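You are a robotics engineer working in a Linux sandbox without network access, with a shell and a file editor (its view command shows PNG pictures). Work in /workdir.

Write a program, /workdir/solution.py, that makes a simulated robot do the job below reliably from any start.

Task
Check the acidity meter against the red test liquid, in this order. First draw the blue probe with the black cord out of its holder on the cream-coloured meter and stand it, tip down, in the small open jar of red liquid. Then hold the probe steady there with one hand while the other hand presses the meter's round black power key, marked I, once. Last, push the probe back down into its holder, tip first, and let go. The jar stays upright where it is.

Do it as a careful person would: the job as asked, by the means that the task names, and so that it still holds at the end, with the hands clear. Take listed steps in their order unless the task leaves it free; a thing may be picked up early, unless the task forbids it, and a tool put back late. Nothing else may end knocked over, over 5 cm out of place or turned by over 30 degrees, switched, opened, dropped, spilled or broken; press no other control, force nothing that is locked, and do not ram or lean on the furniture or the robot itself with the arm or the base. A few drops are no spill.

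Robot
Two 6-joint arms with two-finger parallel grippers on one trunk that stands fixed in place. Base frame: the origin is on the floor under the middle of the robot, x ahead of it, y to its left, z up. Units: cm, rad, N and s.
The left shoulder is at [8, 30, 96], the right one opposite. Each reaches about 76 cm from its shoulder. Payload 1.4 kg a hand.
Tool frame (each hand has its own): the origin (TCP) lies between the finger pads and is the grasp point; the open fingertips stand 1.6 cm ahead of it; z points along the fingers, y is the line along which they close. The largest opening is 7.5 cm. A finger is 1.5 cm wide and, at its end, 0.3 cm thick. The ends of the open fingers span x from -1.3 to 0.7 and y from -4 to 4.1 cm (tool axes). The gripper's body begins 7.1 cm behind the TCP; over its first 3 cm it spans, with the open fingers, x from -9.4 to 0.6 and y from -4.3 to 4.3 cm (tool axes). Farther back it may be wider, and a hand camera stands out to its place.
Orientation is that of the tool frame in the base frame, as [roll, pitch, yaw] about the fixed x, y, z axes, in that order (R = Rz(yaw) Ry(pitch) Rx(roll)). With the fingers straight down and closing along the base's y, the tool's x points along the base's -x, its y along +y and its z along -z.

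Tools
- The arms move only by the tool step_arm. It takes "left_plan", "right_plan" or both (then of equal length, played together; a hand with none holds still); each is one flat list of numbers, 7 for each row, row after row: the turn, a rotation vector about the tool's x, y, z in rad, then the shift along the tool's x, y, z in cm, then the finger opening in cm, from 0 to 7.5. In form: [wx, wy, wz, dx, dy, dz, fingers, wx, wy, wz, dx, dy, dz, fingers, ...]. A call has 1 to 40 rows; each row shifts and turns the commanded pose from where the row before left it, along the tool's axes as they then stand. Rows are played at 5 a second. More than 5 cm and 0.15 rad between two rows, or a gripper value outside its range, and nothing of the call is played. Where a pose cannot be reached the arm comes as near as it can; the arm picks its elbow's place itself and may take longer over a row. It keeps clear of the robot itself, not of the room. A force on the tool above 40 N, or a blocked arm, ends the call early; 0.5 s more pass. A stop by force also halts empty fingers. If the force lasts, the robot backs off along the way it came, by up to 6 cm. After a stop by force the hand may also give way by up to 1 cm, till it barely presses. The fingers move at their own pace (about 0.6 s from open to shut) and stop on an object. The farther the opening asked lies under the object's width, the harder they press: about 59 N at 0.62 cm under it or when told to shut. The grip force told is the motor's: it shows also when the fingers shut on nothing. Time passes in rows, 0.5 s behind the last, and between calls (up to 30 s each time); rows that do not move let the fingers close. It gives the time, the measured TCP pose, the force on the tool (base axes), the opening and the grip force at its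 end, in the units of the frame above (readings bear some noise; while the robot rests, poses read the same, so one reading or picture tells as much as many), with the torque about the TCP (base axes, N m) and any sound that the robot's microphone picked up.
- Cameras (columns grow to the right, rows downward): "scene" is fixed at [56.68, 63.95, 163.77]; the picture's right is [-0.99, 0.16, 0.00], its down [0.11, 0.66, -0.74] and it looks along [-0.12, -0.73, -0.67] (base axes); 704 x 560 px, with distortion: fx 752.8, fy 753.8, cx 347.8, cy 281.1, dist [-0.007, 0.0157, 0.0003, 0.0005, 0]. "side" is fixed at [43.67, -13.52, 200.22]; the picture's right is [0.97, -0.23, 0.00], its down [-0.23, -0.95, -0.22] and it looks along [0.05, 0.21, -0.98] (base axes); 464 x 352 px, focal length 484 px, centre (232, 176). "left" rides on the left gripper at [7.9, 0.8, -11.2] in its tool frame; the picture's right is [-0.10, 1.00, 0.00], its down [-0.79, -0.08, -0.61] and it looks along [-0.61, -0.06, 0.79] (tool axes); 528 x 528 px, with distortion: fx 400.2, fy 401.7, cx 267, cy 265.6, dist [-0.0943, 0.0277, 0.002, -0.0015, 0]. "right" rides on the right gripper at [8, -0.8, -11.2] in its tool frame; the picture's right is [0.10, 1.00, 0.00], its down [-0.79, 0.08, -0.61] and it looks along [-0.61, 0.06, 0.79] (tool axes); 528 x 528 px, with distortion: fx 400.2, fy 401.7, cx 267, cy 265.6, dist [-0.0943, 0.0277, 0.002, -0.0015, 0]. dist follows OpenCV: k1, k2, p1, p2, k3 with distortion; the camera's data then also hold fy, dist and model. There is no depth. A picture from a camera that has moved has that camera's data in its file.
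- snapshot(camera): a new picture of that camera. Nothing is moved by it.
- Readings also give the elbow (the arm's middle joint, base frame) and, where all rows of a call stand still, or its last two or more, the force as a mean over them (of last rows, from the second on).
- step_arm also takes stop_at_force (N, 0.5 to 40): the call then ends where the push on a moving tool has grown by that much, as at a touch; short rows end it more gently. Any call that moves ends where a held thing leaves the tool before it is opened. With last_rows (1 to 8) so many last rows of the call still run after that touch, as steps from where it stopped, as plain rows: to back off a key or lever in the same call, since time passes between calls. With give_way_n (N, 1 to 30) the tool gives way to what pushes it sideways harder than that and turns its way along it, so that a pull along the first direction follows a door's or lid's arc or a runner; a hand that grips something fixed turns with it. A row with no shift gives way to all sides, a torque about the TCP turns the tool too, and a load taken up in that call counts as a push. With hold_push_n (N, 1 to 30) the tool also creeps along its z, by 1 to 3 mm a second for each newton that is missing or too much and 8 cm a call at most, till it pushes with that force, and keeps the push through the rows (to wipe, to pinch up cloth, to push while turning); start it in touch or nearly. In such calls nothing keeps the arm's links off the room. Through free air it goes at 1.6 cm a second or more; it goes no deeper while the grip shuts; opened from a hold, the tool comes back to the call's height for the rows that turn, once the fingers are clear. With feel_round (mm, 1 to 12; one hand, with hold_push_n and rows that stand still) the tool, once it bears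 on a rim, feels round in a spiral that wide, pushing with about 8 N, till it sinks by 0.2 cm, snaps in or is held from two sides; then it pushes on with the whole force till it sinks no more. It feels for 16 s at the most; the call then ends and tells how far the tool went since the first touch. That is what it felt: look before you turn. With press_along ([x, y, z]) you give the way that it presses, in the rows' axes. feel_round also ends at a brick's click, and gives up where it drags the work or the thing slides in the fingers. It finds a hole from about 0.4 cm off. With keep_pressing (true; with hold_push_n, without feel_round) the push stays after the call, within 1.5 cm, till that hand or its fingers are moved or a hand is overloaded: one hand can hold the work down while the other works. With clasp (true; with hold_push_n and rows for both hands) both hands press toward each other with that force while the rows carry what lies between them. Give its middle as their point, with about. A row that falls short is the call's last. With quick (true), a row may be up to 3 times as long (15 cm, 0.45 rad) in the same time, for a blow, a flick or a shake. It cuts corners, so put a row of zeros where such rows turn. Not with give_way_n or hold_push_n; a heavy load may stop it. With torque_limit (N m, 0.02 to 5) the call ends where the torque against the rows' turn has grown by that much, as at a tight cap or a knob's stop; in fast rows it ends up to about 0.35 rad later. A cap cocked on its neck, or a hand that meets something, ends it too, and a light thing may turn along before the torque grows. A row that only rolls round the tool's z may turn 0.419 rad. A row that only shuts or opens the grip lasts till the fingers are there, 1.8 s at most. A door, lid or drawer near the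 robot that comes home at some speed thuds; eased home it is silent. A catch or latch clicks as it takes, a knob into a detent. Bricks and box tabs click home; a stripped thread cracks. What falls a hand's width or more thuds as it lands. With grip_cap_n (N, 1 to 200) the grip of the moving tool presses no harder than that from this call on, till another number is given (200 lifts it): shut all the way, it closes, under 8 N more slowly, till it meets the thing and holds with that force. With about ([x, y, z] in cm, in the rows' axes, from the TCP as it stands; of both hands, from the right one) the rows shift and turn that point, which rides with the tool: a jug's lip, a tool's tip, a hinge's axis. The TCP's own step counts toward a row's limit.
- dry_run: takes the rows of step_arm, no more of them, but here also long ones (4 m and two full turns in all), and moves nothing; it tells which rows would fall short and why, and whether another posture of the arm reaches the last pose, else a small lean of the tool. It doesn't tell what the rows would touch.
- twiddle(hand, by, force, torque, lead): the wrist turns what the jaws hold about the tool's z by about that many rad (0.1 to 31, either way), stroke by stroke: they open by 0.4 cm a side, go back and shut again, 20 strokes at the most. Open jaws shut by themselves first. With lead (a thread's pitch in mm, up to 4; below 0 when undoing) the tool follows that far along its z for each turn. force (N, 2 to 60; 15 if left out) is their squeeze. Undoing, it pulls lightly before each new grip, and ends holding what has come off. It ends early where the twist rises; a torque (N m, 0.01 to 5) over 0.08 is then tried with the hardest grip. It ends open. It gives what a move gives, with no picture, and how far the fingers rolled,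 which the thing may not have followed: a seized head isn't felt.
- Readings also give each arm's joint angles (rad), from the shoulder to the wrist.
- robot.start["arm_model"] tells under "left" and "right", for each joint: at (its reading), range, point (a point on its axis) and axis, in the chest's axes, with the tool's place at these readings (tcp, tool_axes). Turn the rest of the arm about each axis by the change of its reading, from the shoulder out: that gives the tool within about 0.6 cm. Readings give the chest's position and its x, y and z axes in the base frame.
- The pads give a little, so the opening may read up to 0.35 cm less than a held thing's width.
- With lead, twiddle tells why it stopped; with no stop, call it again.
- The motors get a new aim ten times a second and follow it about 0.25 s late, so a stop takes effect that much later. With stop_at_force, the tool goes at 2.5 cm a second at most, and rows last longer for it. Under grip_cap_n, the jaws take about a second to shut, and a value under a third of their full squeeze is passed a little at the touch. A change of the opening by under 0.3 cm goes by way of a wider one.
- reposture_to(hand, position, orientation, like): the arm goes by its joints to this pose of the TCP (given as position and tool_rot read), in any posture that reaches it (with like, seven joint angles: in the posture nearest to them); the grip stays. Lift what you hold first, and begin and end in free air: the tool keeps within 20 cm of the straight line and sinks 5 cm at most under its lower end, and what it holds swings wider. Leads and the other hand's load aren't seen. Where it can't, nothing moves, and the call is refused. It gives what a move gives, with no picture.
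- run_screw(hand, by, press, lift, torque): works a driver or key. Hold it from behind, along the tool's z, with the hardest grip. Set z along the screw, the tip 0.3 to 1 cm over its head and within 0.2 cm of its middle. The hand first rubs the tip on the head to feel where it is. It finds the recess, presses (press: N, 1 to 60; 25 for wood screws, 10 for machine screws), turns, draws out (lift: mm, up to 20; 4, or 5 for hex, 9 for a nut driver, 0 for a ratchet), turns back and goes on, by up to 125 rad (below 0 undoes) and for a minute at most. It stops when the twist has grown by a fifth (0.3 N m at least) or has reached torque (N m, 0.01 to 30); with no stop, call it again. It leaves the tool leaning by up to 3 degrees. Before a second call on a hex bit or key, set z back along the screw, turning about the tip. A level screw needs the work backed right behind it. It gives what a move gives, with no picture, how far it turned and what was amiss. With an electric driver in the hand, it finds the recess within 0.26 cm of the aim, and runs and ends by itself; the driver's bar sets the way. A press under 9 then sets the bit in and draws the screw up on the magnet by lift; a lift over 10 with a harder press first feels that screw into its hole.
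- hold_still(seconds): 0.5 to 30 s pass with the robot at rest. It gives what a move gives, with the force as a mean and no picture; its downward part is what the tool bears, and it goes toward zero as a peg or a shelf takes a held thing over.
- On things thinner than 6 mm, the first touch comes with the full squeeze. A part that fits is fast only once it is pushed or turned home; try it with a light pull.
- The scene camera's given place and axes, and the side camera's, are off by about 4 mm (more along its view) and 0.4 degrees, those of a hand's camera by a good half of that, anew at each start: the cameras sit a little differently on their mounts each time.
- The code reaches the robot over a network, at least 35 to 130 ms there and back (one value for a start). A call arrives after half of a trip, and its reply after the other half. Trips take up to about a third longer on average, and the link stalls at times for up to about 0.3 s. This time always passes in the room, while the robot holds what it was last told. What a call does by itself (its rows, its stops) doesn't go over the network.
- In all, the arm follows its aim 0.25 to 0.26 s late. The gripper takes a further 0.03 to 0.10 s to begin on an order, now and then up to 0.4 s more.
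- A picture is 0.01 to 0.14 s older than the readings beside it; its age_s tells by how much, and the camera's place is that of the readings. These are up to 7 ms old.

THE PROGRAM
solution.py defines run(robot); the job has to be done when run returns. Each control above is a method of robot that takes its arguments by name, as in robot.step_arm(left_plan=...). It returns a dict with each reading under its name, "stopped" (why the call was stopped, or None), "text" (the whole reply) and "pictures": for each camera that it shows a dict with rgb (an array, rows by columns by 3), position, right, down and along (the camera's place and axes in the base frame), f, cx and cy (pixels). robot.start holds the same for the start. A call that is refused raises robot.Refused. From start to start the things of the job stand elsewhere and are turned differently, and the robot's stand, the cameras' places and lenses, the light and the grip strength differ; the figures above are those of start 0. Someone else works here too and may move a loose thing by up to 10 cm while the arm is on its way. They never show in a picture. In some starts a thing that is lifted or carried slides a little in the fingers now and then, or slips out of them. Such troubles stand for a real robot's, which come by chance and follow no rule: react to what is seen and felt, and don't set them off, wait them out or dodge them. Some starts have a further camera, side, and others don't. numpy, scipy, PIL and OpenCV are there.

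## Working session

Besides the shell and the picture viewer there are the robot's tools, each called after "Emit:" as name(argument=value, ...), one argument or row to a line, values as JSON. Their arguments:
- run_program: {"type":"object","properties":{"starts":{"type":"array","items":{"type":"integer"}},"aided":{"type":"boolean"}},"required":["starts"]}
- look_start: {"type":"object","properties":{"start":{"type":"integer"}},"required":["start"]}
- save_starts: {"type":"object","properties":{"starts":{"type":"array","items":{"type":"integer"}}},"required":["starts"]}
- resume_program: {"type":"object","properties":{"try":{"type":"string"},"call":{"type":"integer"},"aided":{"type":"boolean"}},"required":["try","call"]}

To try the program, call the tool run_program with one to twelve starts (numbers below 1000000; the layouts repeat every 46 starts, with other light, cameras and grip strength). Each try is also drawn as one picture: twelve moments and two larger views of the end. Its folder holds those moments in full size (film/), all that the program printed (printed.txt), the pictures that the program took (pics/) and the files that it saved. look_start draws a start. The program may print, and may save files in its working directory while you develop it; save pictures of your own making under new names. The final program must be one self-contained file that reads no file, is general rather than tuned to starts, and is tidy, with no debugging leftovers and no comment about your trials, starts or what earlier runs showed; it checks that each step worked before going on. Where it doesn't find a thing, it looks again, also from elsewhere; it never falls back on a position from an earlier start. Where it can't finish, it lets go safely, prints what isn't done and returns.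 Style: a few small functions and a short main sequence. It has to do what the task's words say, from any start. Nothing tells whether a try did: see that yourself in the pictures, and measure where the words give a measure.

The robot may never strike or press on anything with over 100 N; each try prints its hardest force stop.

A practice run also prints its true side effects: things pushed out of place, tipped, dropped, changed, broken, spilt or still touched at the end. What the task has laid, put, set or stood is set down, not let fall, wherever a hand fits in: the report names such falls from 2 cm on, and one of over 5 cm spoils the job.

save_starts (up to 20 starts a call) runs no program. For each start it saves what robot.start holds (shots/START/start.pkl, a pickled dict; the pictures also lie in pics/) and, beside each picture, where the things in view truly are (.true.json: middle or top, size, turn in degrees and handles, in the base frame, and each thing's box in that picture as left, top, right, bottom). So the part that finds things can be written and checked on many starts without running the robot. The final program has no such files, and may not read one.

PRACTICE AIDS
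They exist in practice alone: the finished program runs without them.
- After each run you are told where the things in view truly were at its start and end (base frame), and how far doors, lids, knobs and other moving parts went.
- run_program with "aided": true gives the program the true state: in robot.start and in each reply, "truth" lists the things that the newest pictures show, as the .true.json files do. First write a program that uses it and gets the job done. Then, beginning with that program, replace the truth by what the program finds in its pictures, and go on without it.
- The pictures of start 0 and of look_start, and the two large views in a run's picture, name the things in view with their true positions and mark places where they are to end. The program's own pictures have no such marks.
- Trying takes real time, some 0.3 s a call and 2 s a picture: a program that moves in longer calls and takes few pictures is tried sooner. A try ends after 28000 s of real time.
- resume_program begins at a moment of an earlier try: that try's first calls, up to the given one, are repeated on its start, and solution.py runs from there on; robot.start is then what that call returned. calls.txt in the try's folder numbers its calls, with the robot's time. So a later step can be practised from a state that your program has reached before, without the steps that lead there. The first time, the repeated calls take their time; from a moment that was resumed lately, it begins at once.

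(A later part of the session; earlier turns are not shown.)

```bash
cd /workdir; cat src/a_head.py src/c_arm.py src/d_cell.py
```

```text
"""Check the acidity meter: probe into the red liquid, power key, probe back into its holder.

Lengths are in cm and poses are 4x4 matrices in the base frame. The meter's frame has its origin
on the bench under the holder, x towards the meter's back and z up. The probe's frame has its
origin at the tip and z towards the cord.
"""
from collections import namedtuple
from contextlib import suppress
from itertools import product

import cv2
import numpy as np
from scipy.optimize import least_squares
from scipy.spatial.distance import cdist
from scipy.spatial.transform import Rotation

X, Y, Z = np.eye(3)
BENCH = 90.0
RANDOM = np.random.default_rng(0)


class Trouble(Exception):
    """A step did not work."""


# ---------------------------------------------------------------- geometry

def unit(v):
    return v / np.maximum(np.linalg.norm(v, axis=-1, keepdims=True), 1e-9)


def frame(place=(0, 0, 0), axes=np.eye(3)):
    place = np.asarray(place, float)
    pose = np.zeros(np.broadcast_shapes(place.shape[:-1], axes.shape[:-2]) + (4, 4))
    pose[..., :3, :3], pose[..., :3, 3], pose[..., 3, 3] = axes, place, 1
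    return pose


def turn(vector):
    return frame(axes=Rotation.from_rotvec(vector).as_matrix())


def about(axis, angle):
    """Rotation about a coordinate axis, for any array of angles."""
    k, angle = np.cross(np.eye(3), axis), np.asarray(angle)[..., None, None]
    return frame(axes=np.eye(3) + np.sin(angle) * k + (1 - np.cos(angle)) * (k @ k))


def nudge(x, pivot=(0, 0, 0)):
    """Shift x[:3] and rotation vector x[3:6] about a pivot."""
    return frame(x[..., :3] + pivot) @ turn(x[..., 3:6]) @ frame(np.negative(pivot))


def offset(pose, goal):
    """The nudge that takes a pose to a goal."""
    step = np.linalg.inv(pose) @ goal
    return np.r_[step[:3, 3], Rotation.from_matrix(step[:3, :3]).as_rotvec()]


def apply(pose, points):
    points = np.asarray(points, float)
    moved = points @ np.swapaxes(pose[..., :3, :3], -1, -2)
    return moved + (pose[..., :3, 3] if points.ndim == 1 else pose[..., None, :3, 3])


def ring(radius, count=24):
    angle = np.arange(count) * 2 * np.pi / count
    return radius * (np.outer(np.cos(angle), X) + np.outer(np.sin(angle), Y))


def search(cost, spread, count, rounds):
    """The offset within +-spread of least cost, found by sampling ever closer to the best ones."""
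    tries = RANDOM.uniform(-1, 1, (count, len(spread)))
    tries[0] = 0
    for k in range(rounds):
        costs = np.concatenate([cost(part * spread) for part in np.array_split(tries, len(tries) // 500 + 1)])
        best = tries[np.argsort(costs)[:15]]
        size = np.where(RANDOM.random((300, len(spread))) < 0.15, 0.5, 0.25 * 0.6 ** k)  # a few leap far
        tries = np.vstack([best, np.clip(np.repeat(best, 20, axis=0) + RANDOM.normal(0, size), -1, 1)])
    return best[0] * spread


# ---------------------------------------------------------------- one arm

LOWEST = np.array([-2.5, -1.53, 0.44, -1.53, -1.53, -2.05])  # the elbow stays bent, lest it snap through
HIGHEST = np.array([2.5, 2.05, 3.05, 1.53, 1.53, 2.05])
FRICTION = np.radians([0.15, 0.55, 0.45, 0.4, 0.22, 0.15])  # by this the joints trail their command
UPPER, FORE, CRANK = 26.4, np.hypot(6, 24.5), np.arctan2(6, 24.5)
WIDE, AJAR = 7.5, 4.5

# Balls (x, y, z, radius) that stand for a finger, the hand's body and the forearm.
FINGER_BALLS = np.array([(0.2, 0.2, 1, 0.8), (-0.7, 0.3, -0.7, 1.5), (-1.6, 0.5, -3, 2.3),
                         (-1.8, 0.3, -5.8, 2.6), (-6.5, 0.3, -5.8, 2.9)])
HAND_BALLS = np.array([(x, y, -7.5, 2.8) for x in (-2, -7) for y in (-2, 2)]
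                      + [(-4.4, 0, z, 3.4) for z in (-11.5, -15, -18)] + [(-10.5, 0, -16.6, 4)]
                      + [(x, 0, -11.8, 1.3) for x in (1, 3.2, 5.3)])
FOREARM_BALLS = np.array([(0, 0, 0, 5), (-6, 0, 6, 4), (-6, 0, 12, 3.5), (-6, 0, 18, 3.5), (-6, 0, 24.5, 4.5)])
PROBE_BALLS = np.array([(0, 0, z, 0.6) for z in (0.6, 3, 6, 9)] + [(0, 0, z, 1.3) for z in (11.5, 14, 17)])


def pitched(pitch):
    """A hand that points along x and down by pitch, its camera below it."""
    return about(Y, np.pi / 2 + pitch)


def place_balls(pose, balls):
    centres = apply(pose, balls[:, :3])
    return np.concatenate([centres, np.broadcast_to(balls[:, 3:], centres.shape[:-1] + (1,))], -1)


class Arm:
    """Kinematics, calibration and motion of one arm. Joint angles are as the motors read them."""

    def __init__(self, robot, name, side):
        self.robot, self.name, self.side = robot, name, side
        self.base = np.array([6, 30 * side, 96.0])
        self.bias, self.sightings = np.zeros(9), []  # errors of the six joints and of the base
        self.mount_share = 0.6  # of the fingers' edges, in the picture that the camera's mount was fitted by
        self.opening, self.held = WIDE, None  # held: the probe's pose in the tool frame
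        self.read(robot.start)
        self.sent, self.aim = self.reading, self.q
        self.mount = self.given_mount = np.linalg.inv(self.reading) @ View(robot.start['pictures'][name], 0).pose
        self.home = self.joints(frame((24, 40 * side, 115)) @ about(Z, 0.3 * side) @ pitched(1.0))[0]

    def read(self, reply):
        axes = Rotation.from_euler('xyz', reply[self.name + '_tool_rot']).as_matrix()
        self.gap = reply[self.name + '_opening']
        self.note(frame(reply[self.name + '_position'], axes))

    def note(self, reading):
        self.reading = reading
        self.q, self.exact = (self.joints(reading, np.zeros(9), elbow)[0] for elbow in (LOWEST[2], 0))

    def links(self, q=None, bias=None):
        """Poses of the forearm and the tool."""
        bias = self.bias if bias is None else bias
        a = np.moveaxis((self.exact if q is None else q) + bias[:6], -1, 0)
        forearm = (frame(self.base + bias[6:]) @ about(Z, a[0]) @ frame(2 * X) @ about(Y, a[1])
                   @ frame(UPPER * Z) @ about(Y, a[2]))
        return forearm, (forearm @ frame((-6, 0, 24.5)) @ about(Y, a[3]) @ frame(7.4 * Z)
                         @ about(X, a[4]) @ about(Z, a[5]) @ frame((4.4, 0, 16.63)))

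    def tool(self, q=None, bias=None):
        return self.links(q, bias)[1]

    def joints(self, tool, bias=None, elbow=LOWEST[2]):
        """Joint angles for tool poses, and the reach to spare in cm (negative where out of reach)."""
        bias = self.bias if bias is None else bias
        x, y, z = np.moveaxis(apply(tool, (-4.4, 0, -16.63)) - self.base - bias[6:], -1, 0)
        swing = np.arctan2(y, x)
        m = about(Z, -swing) @ tool
        slope = (np.arctan2(m[..., 0, 2], m[..., 2, 2]) + 1.5) % (2 * np.pi) - 1.5
        r, z = np.hypot(x, y) - 2 - 7.4 * np.sin(slope), z - 7.4 * np.cos(slope)
        bend = np.arccos(np.clip((r * r + z * z - UPPER ** 2 - FORE ** 2) / (2 * UPPER * FORE), -1, 1))
        bend = np.maximum(bend, elbow + bias[2] - CRANK)
        lift = np.arctan2(r, z) - np.arctan2(FORE * np.sin(bend), UPPER + FORE * np.cos(bend))
        q = np.stack([swing, lift, bend + CRANK, slope - lift - bend - CRANK, -np.arcsin(m[..., 1, 2].clip(-1, 1)),
                      np.arctan2(m[..., 1, 0], m[..., 1, 1])], -1) - bias[:6]
        free = np.minimum(np.delete(q - LOWEST, 2, -1).min(-1), (HIGHEST - q).min(-1))
        return q, np.minimum(UPPER + FORE - 0.1 - np.hypot(r, z), 15 * free)

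    def heading(self, place):
        return np.arctan2(*(place - self.base)[1::-1])

    def above(self, tool, by):
        """Joint angles for a tool pose that is raised by the shoulder alone, which needs no further reach."""
        return self.joints(tool)[0] - np.eye(6)[1] * by / np.linalg.norm(tool[:3, 3] - self.base)

    def probe(self):
        return self.tool() @ self.held

    def balls(self, q=None, laden=False):
        forearm, tool = self.links(q)
        finger = FINGER_BALLS + (0, self.opening / 2 if self.held is None else 0.75, 0, 0)
        hand = [finger, finger * (1, -1, 1, 1), HAND_BALLS]
        if laden and self.held is not None:
            hand.append(place_balls(self.held, PROBE_BALLS[:4]))
        hand.append([(8, 0.8 * self.side, -11.7, 1.75)])
        return np.concatenate([place_balls(forearm, FOREARM_BALLS), place_balls(tool, np.vstack(hand))], -2)

    def calibrate(self, camera, marks):
        """Refit the arm's errors, given where its camera truly is now, as judged by these marks."""
        self.sightings.append((self.exact, apply(np.linalg.inv(camera), marks), marks))
        q, seen, marks = map(np.array, zip(*self.sightings))
        weights = np.r_[np.full(len(q) - 1, 1.5), 5.0][:, None, None]

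        def misses(bias):
            errors = weights * (apply(self.tool(q, bias) @ self.mount, seen) - marks)
            return np.r_[errors.ravel(), bias[:6] / 0.04, bias[6:] / (0.8, 0.8, 0.4)]
        self.bias = least_squares(misses, self.bias).x

    def send(self, aims, rest=2, **options):
        """Command joint angles row by row; gives the reply's text."""
        rows = []
        for aim in np.clip(np.reshape(aims, (-1, 6)), LOWEST - 0.02, HIGHEST):
            whole = offset(self.sent, self.tool(aim, np.zeros(9)))
            parts = int(max(np.linalg.norm(whole[:3]) / 4.8, np.linalg.norm(whole[3:]) / 0.14)) + 1
            for pose in self.tool(np.linspace(self.aim, aim, parts + 1)[1:], np.zeros(9)):
                step, self.sent = offset(self.sent, pose), pose
                rows.append(np.r_[step[3:], step[:3], self.opening])
            self.aim = aim
        rows += [np.r_[np.zeros(6), self.opening]] * rest
        for k in range(0, len(rows), 40):
            reply = self.robot.step_arm(**{self.name + '_plan': np.ravel(rows[k:k + 40]).tolist()}, **options)
            self.read(reply)
            if reply['stopped'] or 'out of reach' in reply['text']:
                self.sent, self.aim = self.reading, self.q
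                raise Trouble(f"the {self.name} arm was stopped: {reply['stopped'] or 'out of reach'}")
        return reply['text']

    def follow(self, path, pace):
        """Go smoothly through joint angles at about pace cm a row, commanding ahead by the friction."""
        path = np.vstack([self.q, path])
        moved = np.linalg.norm(np.diff(self.tool(path)[:, :3, 3], axis=0), axis=1)
        way = np.r_[0, np.cumsum(np.maximum(moved, 35 * np.linalg.norm(np.diff(path, axis=0), axis=1)) + 1e-6)]
        times = (1 - np.cos(np.linspace(0, np.pi, int(1.6 * way[-1] / pace) + 3))) / 2 * way[-1]
        path = np.column_stack([np.interp(times, way, joint) for joint in path.T])
        lag, aims = np.clip(self.aim - self.q, -FRICTION, FRICTION), []
        for q, step in zip(path[1:], np.diff(path, axis=0)):
            lag = lag + (np.sign(step) * FRICTION - lag) * np.minimum(1, 2 * abs(step) / FRICTION)
            aims.append(q + lag)
        self.send(aims)

    def glide(self, goal, pace=1.2):
        """Go straight to a tool pose."""
        here = self.tool()
        self.follow(self.joints(here @ nudge(np.outer(np.linspace(0, 1, 9)[1:], offset(here, goal))))[0], pace)

    def steer(self, joints, measure, change, rows=1):
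        """Shift the command of some joints, so that a measure of the tool's pose changes by so much."""
        values, step = measure(self.tool(self.q + TWITCHES)), np.zeros(6)
        step[joints] = np.linalg.solve((values[1:] - values[0])[joints].T / TWITCHES.max(), change)
        return self.send(self.aim + np.outer(np.arange(1, rows + 1) / rows, step))

    def centre(self, point, goal, within=0.1):
        """Bring a point that hangs below the wrist over a goal. The wrist does it, as it sticks least."""
        for _ in range(10):
            miss = (goal - apply(self.tool(), point))[:2]
            if np.hypot(*miss) > within:
                self.steer([3, 4], lambda tool: apply(tool, point)[:, :2], 0.7 * miss, int(np.hypot(*miss) / 0.5) + 2)

    def lower(self, by):
        """Command the tool down by the shoulder alone: near the bench that leaves its place as it is."""
        self.steer([1], lambda tool: tool[:, 2:3, 3], [-by], int(abs(by) / 0.4) + 2)

    def level(self, point, height, within=0.35, falling=False):
        """Bring a point of the tool to a height, or as far down as it will go. A command goes unanswered
        while friction takes it up, unless the tool was falling already; beyond that the tool is borne."""
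        miss, unanswered, still = apply(self.tool(), point)[2] - height, 1.6 * falling, not falling
        for _ in range(16):
            if abs(miss) < within or unanswered > 2.9:
                return
            step = np.sign(miss) * max(abs(np.clip(0.7 * miss, -3, 0.7)), 0.5 if still else 0.2)
            self.lower(step)
            fell = miss + height - apply(self.tool(), point)[2]
            unanswered = 0 if step < 0 else 1.6 if fell > 0.6 * step else unanswered + step - fell
            miss, still = miss - fell, abs(fell) < 0.1

    def fingers(self, opening):
        self.opening = opening
        self.send([], rest=6, grip_cap_n=35)

# ---------------------------------------------------------------- the work cell

# Boxes (least and greatest corner, in the meter's frame) that the arms keep out of: the bench, the meter
# and its holder, and room for what stands to the right, to the left and behind.
KEEP_OUT = np.array([[(-41, -150, -50), (90, 150, 0)], [(-1, -1, 0), (1, 1, HOLDER_RIM)],
                     [(-7, -13, 0), (7, -2, 3.3)], [(-2.5, -13, 0), (7, -2, 5.2)], [(1.5, -13, 0), (7, -2, 7)],
                     [(-11, -90, 0), (90, -18.5, 11)], [(-10, -90, 0), (90, -25, 20)],
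                     [(-22, -90, 0), (90, -38, 30)], [(-35, -90, 0), (90, -50, 36)],
                     [(-11, 9, 0), (90, 90, 6)], [(-27, 38, 0), (90, 90, 10)], [(9, -90, 0), (90, 90, 25)]])


class Cell:
    """What is known of the bench, and moves of the arms that keep clear of it."""

    def __init__(self, robot):
        self.robot, self.left, self.right = robot, Arm(robot, 'left', 1), Arm(robot, 'right', -1)
        self.meter = self.jar = self.probe = None  # probe: its pose while no hand holds it
        self.carrier = self.style = None  # the hand that reaches the holder, and its grip on the probe
        self.meter_seen = self.jar_seen = False  # in the latest pictures
        self.was_on = None
        self.fixed = {name: None for name in ('scene', 'side') if name in robot.start['pictures']}

    def other(self, arm):
        return self.right if arm is self.left else self.left

    def clearance(self, arm, q, travelling):
        """The gap round each ball of an arm. The probe counts only while the arm travels."""
        balls, near = arm.balls(q, travelling), [self.other(arm).balls(laden=True) + (0, 0, 0, 0.7)]
        if travelling and self.probe is not None:
            near.append(place_balls(self.probe, PROBE_BALLS))
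        near, centres = np.vstack(near), balls[..., :3].reshape(-1, 3)
        local, gaps = apply(np.linalg.inv(self.meter), centres), (cdist(centres, near[:, :3]) - near[:, 3]).min(1)
        for low, high in KEEP_OUT:
            gaps = np.minimum(gaps, np.linalg.norm(local - local.clip(low, high), axis=1))
        if self.jar is not None:  # the jar tips easily and is given 1 cm more
            x, y, z = (centres - self.jar[:3, 3]).T
            gaps = np.minimum(gaps, np.hypot((np.hypot(x, y) - 2.3).clip(0), (z - JAR_RIM).clip(0)) - 1)
        return gaps.reshape(balls.shape[:-1]) - balls[..., 3]

    def choose(self, arm, poses, spread, wish=lambda x: 0, travelling=False):
        """The offsets x within +-spread whose tool poses(x) are best reached and clear, and their cost."""
        def rate(x):
            q, spare = arm.joints(poses(x))
            gaps = self.clearance(arm, q, travelling)
            tight = (np.maximum(0, 3.5 + 1.5 * travelling - gaps) ** 2).sum(-1) + 8 * np.maximum(0, 1.5 - spare) ** 2
            barred = np.maximum(0, np.maximum(0.4 - gaps.min(-1), -0.2 * spare)).max(-1)
            return tight.max(-1) + 300 * barred + 2 * ((x / spread) ** 2).sum(-1) + wish(x), barred
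        spread = np.array(spread) + 1e-6
        x = search(lambda x: rate(x)[0], spread, 400, 5)
        cost, barred = rate(x[None])
        if barred[0] > 0.2:
            raise Trouble(f'the {arm.name} arm has no room there')
        return poses(x[None])[0], x, cost[0]

    def travel(self, arm, goal):
        """Go to joint angles by a curve that keeps clear of everything."""
        t = np.linspace(0, 1, 21)[1:, None]
        bulges = np.hstack([t * (1 - t) ** 2, t ** 2 * (1 - t)]) * 6.75

        def path(x):
            return np.clip(arm.q + t * (goal - arm.q) + bulges @ x.reshape(-1, 2, 6), LOWEST, HIGHEST)

        def cost(x):
            gaps = self.clearance(arm, path(x), True)
            return (np.maximum(0, 4 - gaps) ** 3).sum((1, 2)) + 60 * (x ** 2).sum(1)
        x = np.zeros((1, 12))
        if cost(x)[0] > 5:
            x = search(cost, np.array([0.3, 0.5, 0.5, 0.5, 0.3, 0.2] * 2), 200, 5)[None]
        gaps = self.clearance(arm, np.vstack([arm.q, path(x)[0]]), True).min(-1)
        if gaps.min() < min(0.3, gaps[0] - 0.2, gaps[-1] - 0.2):
            raise Trouble(f'the {arm.name} arm finds no free way')
        arm.follow(path(x)[0], 4 if arm.held is None else 2.5)

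    def go(self, arm, tool):
        self.travel(arm, arm.joints(tool)[0])

    def rest(self, arm):
        if abs(arm.q - arm.home).max() > 0.1:
            self.travel(arm, arm.home)

    def withdraw(self):
        """Take both hands from wherever they began to their places of rest."""
        for arm in (self.left, self.right):
            if abs(arm.q - arm.home).max() > 0.1:
                rise = max(0, BENCH + 12 - arm.reading[2, 3])
                arm.follow([arm.joints(frame((-0.3 * rise, 0, rise)) @ arm.reading)[0], arm.home], 4)

    def watch(self, arm, points, aside=0.0):
        """Bring a hand's camera to where it sees the points; `aside` asks for another direction."""
        if arm.opening != WIDE:
            arm.fingers(WIDE)
        middle, far = points.mean(0), self.other(arm).balls()

        def poses(x):
            eye = (frame(middle) @ about(Z, arm.heading(middle) + x[:, 0]) @ about(Y, 0.45 + x[:, 1])
                   @ frame(np.outer(-28 - x[:, 2], X)))
            return (eye @ about(Z, x[:, 3]) @ pitched(0.35 + x[:, 4]) @ frame(-arm.mount[:3, 3]))[:, None]

        def unseen(x):
            tool = poses(x)[:, 0]
            into = np.linalg.inv(tool @ arm.mount)
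            rays, own = apply(into, points), arm.balls(arm.joints(tool)[0])[:, :-4]
            balls = np.concatenate([own, np.broadcast_to(far, (len(x),) + far.shape)], 1)
            centres = apply(into, balls[..., :3])
            along = np.einsum('npi,nbi->npb', unit(rays), centres).clip(0, np.linalg.norm(rays, axis=2)[..., None])
            miss = np.linalg.norm(along[..., None] * unit(rays)[:, :, None] - centres[:, None], axis=3)
            hidden = (balls[:, None, :, 3] + 0.3 - miss).max(2).clip(0, 1)
            outside = ((abs(rays[..., :2]).max(2) / rays[..., 2].clip(1) - 0.56) * 8).clip(0, 3)
            return 40 * (hidden + outside).mean(1) + 15 * (x[:, 0] - aside) ** 2 * bool(aside)
        self.go(arm, self.choose(arm, poses, [1.0, 0.4, 12, 0.4, 0.3], unseen, travelling=True)[0][0])

    def glance(self, arm):
        """A picture from a hand."""
        view = View(self.robot.snapshot(camera=arm.name)['pictures'][arm.name], 0.2)
        arm.note(view.pose @ np.linalg.inv(arm.given_mount))
        view.pose = arm.tool() @ arm.mount
        return view

    def correct(self, arm, view):
        """Calibrate an arm by its picture of the meter; tells whether that shows the meter."""
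        if arm.opening == WIDE and arm.mount_share < 0.95:
            tool, (share,) = locate([view], FINGERS, arm.tool(), [0.8, 0.8, 0.8, 0, 0, 0])
            if share > arm.mount_share:
                arm.mount, arm.mount_share = np.linalg.inv(tool) @ view.pose, share
        share = register(view, self.meter, *((0.6, 0.025) if arm.sightings else (2.5, 0.11)))
        if share > SURE:
            arm.calibrate(view.pose, apply(self.meter, CASE))
        return share > 0.45

    def fixed_views(self):
        views = []
        for name, known in self.fixed.items():
            view = View(self.robot.snapshot(camera=name)['pictures'][name], 0.7)
            if known is not None:
                view.pose, view.doubt = known, 0.07
            views.append(view)
        return views

    def follow_meter(self, views, reach):
        """Keep the meter's place up to date; tells whether it is seen within reach of the last one."""
        if not views:
            return False
        meter, shares = locate(views, METER, self.meter, [reach, reach, 0, 0, 0, reach / 20], -7 * Y, int(1500 * reach))
        if shares.max() > SURE:
            if self.probe is not None and np.hypot(*(self.probe - self.meter)[:2, 3]) < 1:
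                self.probe = meter @ np.linalg.inv(self.meter) @ self.probe
            self.meter = meter
        return shares.max() > SURE

    def look(self, *arms):
        """New pictures from these hands and the fixed cameras. They keep the places of meter and jar up to date,
        and the meter serves to correct the cameras."""
        hands, fixed = [self.glance(arm) for arm in arms], self.fixed_views()
        sure = [view for view in fixed if view.doubt < 0.1]
        if self.meter is not None:
            for views, reach in ((sure, 0.5), (sure, 12), (hands, 12)):
                self.meter_seen = any([self.follow_meter(views, reach), *map(self.correct, arms, hands)])
                if self.meter_seen:
                    break
            for name, view in zip(self.fixed, fixed):
                if self.fixed[name] is None and register(view, self.meter, 1.2, 0.016) > SURE:
                    self.fixed[name] = view.pose
        if self.jar is not None:
            self.jar_seen = False
            with suppress(Trouble):
                self.jar, self.jar_seen = find_jar(hands + fixed, self.jar, 12), True
        return hands + fixed

    def seek(self, find):
        """Find a thing with the fixed cameras or, failing that, with the hands' cameras from several places."""
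        with suppress(Trouble):
            return find(self.look())
        self.withdraw()
        views = self.look()
        for swing, arm in product((0.8, 1.2), (self.right, self.left)):
            with suppress(Trouble):
                return find(views)
            known = arm.bias, arm.sightings[:]
            arm.follow([arm.home - np.eye(6)[0] * swing * arm.side], 4)
            views = self.look(arm)
            arm.bias, arm.sightings = known  # from so far off, a sighting holds for that place alone
            arm.follow([arm.home], 4)
        return find(views)
```

```bash
cd /workdir; cat src/b_vision.py src/z_debug.py; cat lg.sh; cat make.py
```

```text
# ---------------------------------------------------------------- shapes of the things

FACE = frame((-4.03, -5.1, 3.45)) @ about(Y, -0.376)  # on the power key, z out of the sloped face
CASE = np.array([(x, y, z) for y in (-2.14, -13.09)
                 for x, z in ((-6.91, 0.7), (-6.91, 2.15), (4.96, 6.84), (6.79, 6.84), (6.79, 0.7))])
DISPLAY = apply(FACE, [(x, y, 0.03) for x in (2.96, 6.53) for y in (1.48, -6.48)])
KEYS = [apply(FACE, ring(0.8, 14) + y * Y) for y in (0, -5)]
LIQUID = np.vstack([ring(1.9) + z * Z for z in (0.3, 3.8)])
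DISC = np.vstack([ring(2.6) + z * Z for z in (0.0, 1.4)])
FINGER = np.array([[(-3.2, 3.82, -1.7), (-1.25, 3.71, 0.6), (-0.2, 3.79, 1.7)],
                   [(0.75, 3.88, 1.7), (0.75, 4.31, -0.9), (0.75, 4.64, -2.0)]])  # edges of an open finger
SHAFT, COLLAR, GRIP = 0.565, 11.0, 12.6  # radius, and heights of the black cap's edge and of the grip on it
HOLDER_FLOOR, HOLDER_RIM, JAR_FLOOR, JAR_RIM = 0.95, 8.1, 0.4, 7.5


def border(line, eye, inside, sign=1):
    """Points along a line of a body's silhouette, with outward normals (inward if sign is -1)."""
    edges = []
    for a, b in zip(line, line[1:]):
        normal, count = unit(np.cross(b - a, a - eye)), int(np.linalg.norm(b - a) / 0.7) + 1
        normal *= sign * np.sign(normal @ (a - inside))
        edges += [(a + (b - a) * (k + 0.5) / count, normal) for k in range(count)]
    return edges


def outline(corners, eye, sign=1):
    middle = corners.mean(0)
    along = unit(middle - eye)
    across = unit(np.cross(Z, along))
    flat = (corners - eye) @ np.c_[across, np.cross(along, across)] / ((corners - eye) @ along)[:, None]
    hull = cv2.convexHull(flat.astype('f4') * 1000, returnPoints=False).ravel()
    return border(corners[np.r_[hull, hull[0]]], eye, middle, sign)


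def finger_edges(eye):
    return sum((border(line, eye, finger.mean((0, 1)), -1)
                for finger in (FINGER, FINGER * (1, -1, 1)) for line in finger), [])


def meter_edges(eye):
    return outline(CASE, eye) + sum((outline(part, eye, -1) for part in [DISPLAY] + KEYS), [])


def probe_edges(eye):
    """The shaft's sides, the cap's lower edge and, last, the round tip."""
    side, angles = unit(np.cross(Z, eye)), np.linspace(-0.7, 0.7, 4)
    front, down = np.cross(side, Z), unit(np.cross(side, eye - SHAFT * Z))
    edges = [(h * Z + s * SHAFT * side, s * unit(np.cross(Z, eye - s * SHAFT * side)))
             for h in np.linspace(0.9, 10.6, 20) for s in (-1, 1)]
    edges += [(COLLAR * Z + 0.65 * (np.cos(a) * front + 0.6 * np.sin(a) * side), Z) for a in angles]
    return edges + [(SHAFT * (Z + normal), normal) for normal in (np.cos(a) * down + np.sin(a) * side for a in angles)]


# A shape is first sought by the contrast in a tone across a breadth, at its edges up to the `last` one (the probe's
# tip turns red when wet). It is then fitted to steps of at least a given size in a fine tone.
Shape = namedtuple('Shape', 'edges tone breadth last fine_tone least')
METER = Shape(meter_edges, 'light', 0.35, None, 'light', 4)
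PROBE = Shape(probe_edges, 'blue', 0.4, -4, 'tint', 8)
FINGERS = Shape(finger_edges, 'light', 0.15, None, 'light', 4)
JAR = Shape(lambda eye: outline(LIQUID, eye), 'red', 0.55, None, 'red', 4)
LID = Shape(lambda eye: outline(DISC, eye), 'red', 0.55, None, 'red', 4)
SURE = 0.62  # share of the meter's edges that must agree
DOUBT, TWITCHES = np.array([1.4, 1.4, 1.4, 0.15, 0.15, 0.15]), 1e-3 * np.eye(7, 6, -1)


# ---------------------------------------------------------------- seeing

class View:
    """A picture and its camera, whose pose may misplace things by about `doubt` cm."""

    def __init__(self, picture, doubt):
        r, g, b = cv2.split(cv2.GaussianBlur(picture['rgb'].astype('f4'), (0, 0), 0.7))
        self.tones = dict(light=(r + g + b) / 3, blue=np.minimum(2 * b - 2.5 * r, 4.6 * r - 2 * b).clip(0),
                          tint=np.maximum(b - r + 25, r - g - 10),
                          red=150 * np.log((r + 25) * (np.minimum(b, g) + 25) / (g + 25) ** 2).clip(0, None))
        axes = np.column_stack([picture[k] for k in ('right', 'down', 'along')])
        self.pose = frame(picture['position'], Rotation.from_matrix(axes).as_matrix())
        self.focal = np.array([picture['f'], picture.get('fy', picture['f'])], 'f4')
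        self.centre = np.array([picture['cx'], picture['cy']], 'f4')
        self.dist = [float(k) for k in picture.get('dist', [0] * 5)[:4]]
        self.doubt = doubt

    def project(self, pose, points):
        x, y, z = np.moveaxis(apply(np.linalg.inv(self.pose) @ pose, points), -1, 0)
        x, y = (np.clip(v / np.maximum(z, 0.01), -1.5, 1.5) for v in (x, y))
        k1, k2, p1, p2 = self.dist
        r = x * x + y * y
        gain = 1 + r * (k1 + k2 * r) + 2 * (p1 * y + p2 * x)
        return self.centre + self.focal * np.stack([x * gain + p2 * r, y * gain + p1 * r], -1)

    def step(self, tone, inner, outer):
        """How much the tone falls from the inner to the outer pixels; zero outside the picture."""
        a, b = (cv2.remap(self.tones[tone], pixels.astype('f4'), None, cv2.INTER_LINEAR, borderValue=np.nan)
                for pixels in (inner, outer))
        return np.nan_to_num(a - b)

    def edges(self, shape, pose, last=None):
        eye = apply(np.linalg.inv(pose), self.pose[:3, 3])
        points, normals = map(np.array, zip(*shape.edges(eye)[:last]))
        return points, normals, points - eye

    def misses(self, shape, poses, reach):
        """For the edge points that show within `reach` cm of the first pose: by how many pixels (coarser ones
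        from close by) each pose misses them. Also how many points were sought."""
        points, normals, rays = self.edges(shape, poses[0])
        pixels, scale = self.project(poses, points), self.focal[0] / np.linalg.norm(rays, axis=1).mean()
        along = unit(self.project(poses[0], points + 0.1 * unit(np.cross(normals, rays))) - pixels[0])
        across = along[:, None, ::-1] * (-1, 1)
        width = max(2.5, reach * scale)
        offsets = np.arange(-width, width + 0.1, 0.25)
        line = pixels[0, :, None] + offsets[:, None] * across
        fall = self.step(shape.fine_tone, line - 0.7 * across, line + 0.7 * across)
        best = (fall * np.exp(-(offsets / width / 2) ** 2)).argmax(1)
        peak = fall[np.arange(len(best)), best]
        weight = np.maximum(fall - 0.6 * peak[:, None], 0) * (abs(offsets - offsets[best, None]) < 1.6)
        misses = ((pixels - pixels[0]) * across[:, 0]).sum(-1) - weight @ offsets / (weight.sum(1) + 1e-9)
        found = (peak > shape.least) & (abs(offsets[best]) < width - 0.3)
        return misses[:, found] / max(1, 0.07 * scale), len(points)


def contrast(views, shape, pose, pivot=(0, 0, 0)):
    """Scores offsets from a pose by how well the shape's edges part the tones of the pictures."""
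    models = [view.edges(shape, pose, shape.last)[:2] for view in views]

    def score(x):
        poses = pose @ nudge(x, pivot)
        return np.mean([np.tanh(view.step(shape.tone, view.project(poses, p - shape.breadth * n),
                                          view.project(poses, p + shape.breadth * n)) / 15).mean(1)
                        for view, (p, n) in zip(views, models)], axis=0)
    return score


def sketch(views, shape, pose, spread, pivot, count):
    """The offset within +-spread from a pose at which a shape stands out best."""
    spread, score = np.add(spread, 1e-6), contrast(views, shape, pose, pivot)
    return search(lambda x: 0.02 * ((x / spread) ** 2).sum(1) - score(x), spread, count, 9)


def refine(views, shape, pose, spread, pivot, rough):
    """Fit a shape from a rough offset on; gives its pose and each view's share of agreeing edges."""
    # The unknowns are the shape's offset and each view's own error, all in units of their spreads.
    scales = np.concatenate([np.add(spread, 1e-6)] + [view.doubt * DOUBT * (len(views) > 1) for view in views])
    x = np.r_[rough / scales[:6], np.zeros(6 * len(views))]
    picks = [np.kron(np.r_[1, own], np.eye(6)) * scales for own in np.eye(len(views))]
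    for reach in (0.6, 0.4, 0.3, 0.3):
        found = [view.misses(shape, pose @ nudge(pick @ x + TWITCHES, pivot), reach)
                 for view, pick in zip(views, picks)]
        slopes = np.vstack([(m[1:] - m[0]).T / TWITCHES.max() @ pick for (m, _), pick in zip(found, picks)])
        level = np.concatenate([m[0] for m, _ in found]) - slopes @ x
        for _ in range(3):
            weighted = slopes.T / (1 + ((level + slopes @ x) / 0.8) ** 2)
            x = np.linalg.solve(weighted @ slopes + 2 * np.eye(len(x)), -weighted @ level)
    return pose @ nudge((x * scales)[:6], pivot), np.array([(abs(m[0]) < 1.2).sum() / total for m, total in found])


def locate(views, shape, pose, spread, pivot=(0, 0, 0), count=3000):
    return refine(views, shape, pose, spread, pivot, sketch(views, shape, pose, spread, pivot, count))


def register(view, meter, shift, angle):
    """Correct a view's camera pose so that it shows the meter where it is; gives the share of agreeing edges."""
    eye = apply(np.linalg.inv(meter), view.pose[:3, 3])
    seen, (share,) = locate([view], METER, meter, [shift] * 3 + [angle] * 3, eye, int(6000 * shift))
    if share > SURE:
        view.pose, view.doubt = meter @ np.linalg.inv(seen) @ view.pose, 0.05
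    return share


def find_jar(views, near, reach):
    """The pose of the jar of red liquid, within reach of a place. Other red things are blotted out in turn."""
    for _ in range(3):
        jar, shares = locate(views, JAR, near, [reach, reach, 0, 0, 0, 0], count=int(12 * reach ** 2))
        if shares.max() > 0.4 and np.linalg.norm(jar - near) < 0.6:
            return jar
        lid, as_lid = locate(views, LID, jar, [3, 3, 0, 0, 0, 0], count=300)
        if shares.max() > 0.4 and shares.sum() > max(0.6, as_lid.sum()):
            return jar
        for view in views:
            cv2.fillConvexPoly(view.tones['red'], cv2.convexHull(view.project(lid, 1.2 * DISC).astype('i4')), 0)
    raise Trouble('the jar is not to be seen')


def find_meter(views):
    """The meter's pose. It is sought by its own shape and by the blue probe in its holder."""
    fits = []
    for view in views:
        rough = locate([view], PROBE, frame((70, 0, BENCH + HOLDER_FLOOR)), [20, 35, 0, 0, 0, 0], count=20000)[0]
        fits.append(locate([view], METER, rough @ frame(-HOLDER_FLOOR * Z), [2, 2, 0, 0, 0, 1.0]))
        fits.append(locate([view], METER, frame((70, 0, BENCH)), [20, 35, 0, 0, 0, 0.8], -7 * Y, 40000))
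    meter, (share,) = max(fits, key=lambda fit: fit[1][0])
    if share < 0.5:
        raise Trouble('the meter is not to be seen')
    return meter


def see_probe(views, guess, spread, pivot):
    """The probe's pose near a guess, and how well it shows. Few edges tell its place along its own axis,
    so that stays near the sketch."""
    rough = sketch(views, PROBE, guess, spread, pivot * Z, 6000)
    pose, shares = refine(views, PROBE, guess @ frame(rough[2] * Z), [*spread[:2], 0.3, *spread[3:]], pivot * Z,
                          rough * (1, 1, 0, 1, 1, 1))
    return pose, shares.sum() * (shares.max() > 0.25)


def strokes(view, meter):
    """How many dark strokes a line across the meter's display meets. Writing has five, the cord or a finger one."""
    grid = np.stack(np.meshgrid(np.linspace(3.9, 5.6, 16), np.linspace(-6.1, 1.1, 110), 0), -1)[:, :, 0]
    light = cv2.remap(view.tones['light'], view.project(meter @ FACE, grid).astype('f4'), None, cv2.INTER_LINEAR)
    return np.diff(light < 0.7 * np.percentile(light, 75), axis=0).sum(0).mean() / 2

# ================================================================ practice logging
import pickle, time, traceback, functools
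NOSIDE = 1
np.set_printoptions(precision=2, suppress=True, linewidth=200)
_log = open('log.txt', 'w'); _S = dict(depth=0, truth={}, O=None, cell=None, t=0, n=0, fits=[])
def LOG(*a): print(f"{_S['n']:3d} {_S['t']:5.0f}", '  ' * _S['depth'], *a, file=_log, flush=True)
class Proxy:
    def __init__(s, r):
        s.r = r; s.start = dict(r.start); s.note(r.start)
        if round(100 * r.start['left_position'][0]) % NOSIDE == 0: s.start['pictures'] = {k: v for k, v in r.start['pictures'].items() if k != 'side'}; print('no side')
    def note(s, rep):
        _S['t'] = rep.get('time_s', _S['t'])
        for t in rep.get('truth') or []:
            _S['truth'][t['name']] = t
            if _S['O'] is None and t['name'] == 'meter probe': _S['O'] = np.array(t['centre']) * (1, 1, 0) + (0, 0, 90)
        for l in rep.get('text', '').split('\n'):
            if any(w in l.lower() for w in ('sound', 'click', 'thud', 'beep', 'reach', 'stop', 'left the', 'slip', 'clear of')): LOG('TEXT', l[:300])
    def __getattr__(s, k):
        if k == 'Refused': return s.r.Refused
        def f(*a, **kw):
            _S['n'] += 1; rep = getattr(s.r, k)(*a, **kw); s.note(rep)
            if k == 'snapshot':
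                _S['k'] = _S.get('k', -1) + 1; rep['pictures'][kw['camera']]['tag'] = _S['k']
            for h in ('left', 'right'):
                if rep.get(h + '_joint angles', [1] * 7)[3] < 0.3: LOG('ELBOW', h, rep[h + '_joint angles'][3])
            return rep
        return f
def _rel(p): return p - _S['m0'] if 'm0' in _S else p
def _true(n):
    t = _S['truth'].get(n)
    return '' if t is None or _S['O'] is None else f"TRUE {np.array(t['centre']) - _S['O']} tilt {t.get('tilt')}"
def _wrap(owner, name, after=None, show=True):
    f = owner[name] if isinstance(owner, dict) else getattr(owner, name)
    @functools.wraps(f)
    def g(*a, **kw):
        if show: LOG(name, *[x.name for x in a if isinstance(x, Arm)])
        _S['depth'] += show
        try: r = f(*a, **kw)
        except Exception as e:
            if not getattr(e, 'told', 0):
                if not isinstance(e, Trouble): LOG('CRASH', traceback.format_exc()); print('CRASH', repr(e)[:100])
                LOG('TROUBLE', name, e, _S.get('jshare') if name == 'find_jar' else ''); e.told = 1
            raise
        finally: _S['depth'] -= show
        if after: after(r, *a, **kw)
        return r
    owner.__setitem__(name, g) if isinstance(owner, dict) else setattr(owner, name, g)
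def _located(r, views, shape, *a, **kw):
    if shape is PROBE and 'm0' in _S and r[1].max() > 0.12: LOG('probe', _rel(apply(r[0], 7.5 * Z)), 'tip', _rel(r[0][:3, 3]), 'tilt', round(np.degrees(np.arccos(min(1, r[0][2, 2]))), 1), r[1], _true('meter probe'))
    if shape is FINGERS: LOG('fingers', r[1])
    _S['share'] = r[1]
    if shape is JAR: _S['jshare'] = r[1]
def _yp(t): return np.degrees(Rotation.from_matrix(t[:3, :3]).as_euler('ZYZ')).round() - (0, 90, 0)
def _cal(r, arm, cam, marks):
    LOG('calib', arm.name, _S['share'], 'before', _S['pre'], np.degrees(arm.bias[:6]).round(1), arm.bias[6:])
_c0 = Arm.calibrate
def _c1(arm, cam, marks):
    _S['pre'] = apply(arm.tool() @ arm.mount @ np.linalg.inv(cam), marks.mean(0)) - marks.mean(0); _c0(arm, cam, marks)
Arm.calibrate = _c1
def _state(arm): return (_rel(arm.tool()[:3, 3] if arm.held is None else apply(arm.tool(), arm.held[:3, 3])), _yp(arm.tool()), 'lag', np.degrees(arm.aim - arm.q).round(1), 'gap', arm.gap)
def _played(r, arm, path, *a, **kw): LOG('  follow', arm.name[0], *_state(arm), 'err', (arm.tool() - arm.tool(path[-1]))[:3, 3])
def _steered(r, arm, joints, *a, **kw): LOG('   steer', arm.name[0], joints, *_state(arm))
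def _fm(r, c, views, reach):
    if views and (reach > 1 or not r): LOG('meter?', reach, r, _S['share'])
    d = c.meter[:3, 3] - _S.setdefault('m0', c.meter[:3, 3].copy())
    if np.linalg.norm(d - _S.get('md', 0)) > 0.08: LOG('METER', d, round(float(np.degrees(np.arctan2(c.meter[1, 0], c.meter[0, 0]))), 1)); _S['md'] = d
_G = globals()
_v0 = View.__init__
def _v1(v, picture, doubt): _v0(v, picture, doubt); v.tag = picture.get('tag')
View.__init__ = _v1
_sp0 = see_probe
def see_probe(views, guess, spread, pivot):
    _S['fits'].append(dict(n=_S['n'], views=[{k: x for k, x in vars(v).items() if k != 'tones'} for v in views], guess=guess, spread=spread, pivot=pivot, truth=_S['truth'].get('meter probe'), O=_S['O'], m0=_S.get('m0'), meter=_S['cell'].meter, jar=_S['cell'].jar))
    pickle.dump(_S['fits'], open('fits.pkl', 'wb'))
    return _sp0(views, guess, spread, pivot)
for _n in ('survey choose_carrier take let_go lift_out stand_in_jar stand_in_holder settle_in_jar hold_in_jar press_key put_back line_up press hover pick_up clear_hands fetch measure').split():
    if _n in _G: _wrap(_G, _n)
_wrap(_G, 'see_held', lambda r, c, arm, *a: LOG('held', (np.linalg.inv(r) @ arm.tool())[:3, 3], 'pitch', round(np.degrees(np.arcsin(-(np.linalg.inv(r) @ arm.tool())[2, 2]))), 'gap', arm.gap), False)
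_wrap(_G, 'strokes', lambda r, *a: LOG('ink', round(r, 1), 'key', round(100 * _S['truth'].get('meter power key', {}).get('now', 0))), False)
_wrap(_G, 'refine', _located, False)
_wrap(_G, 'find_jar', lambda r, *a: LOG('jar', None if r is None else _rel(r[:3, 3])[:2], _S.get('jshare'), _true('red buffer jar')), False)
_wrap(Cell, '__init__', lambda r, c, *a: _S.update(cell=c), False)
_wrap(Cell, 'choose', lambda r, c, arm, *a, **k: LOG('  choose', arm.name[0], r[1], 'cost', round(r[2], 1), 'gap', c.clearance(arm, arm.joints(r[0])[0], False).min().round(1), 'spare', arm.joints(r[0])[1].min().round(1)), False)
_wrap(Cell, 'watch'); _wrap(Arm, 'calibrate', _cal, False); _wrap(Arm, 'follow', _played, False); _wrap(Arm, 'steer', _steered, False); _wrap(Cell, 'follow_meter', _fm, False)
_wrap(Arm, 'fingers', lambda r, arm, o: LOG('  gap', arm.name[0], arm.gap), False)
_wrap(_G, 'clear_hands', lambda r, *a: print('cleared', _S['n'], end=' '), False)
_run = run
def run(robot):
    try: _run(Proxy(robot))
    except Exception as e:
        LOG(traceback.format_exc()); print('EXC', repr(e)[:200])
#!/bin/bash
# brief log: lg.sh run [pattern-to-drop]
sed '/Traceback/,$d' runs/$1/log.txt | grep -vE "${2:-choose |calib|fingers|watch|  gap |jar \[}" | sed 's/  */ /g; s/\[ /[/g; s/ \]/]/g; s/ lag \[[^]]*\]//; s/ gap [0-9.]*$//; s/ gap [0-9.]* err/ e/' | cut -c1-150
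import sys
parts=['a_head','b_vision','c_arm','d_cell','e_job']+(['z_debug'] if 'dbg' in sys.argv else [])
open('solution.py','w').write(''.join(open(f'src/{p}.py').read() for p in parts).rstrip()+'\n')
```

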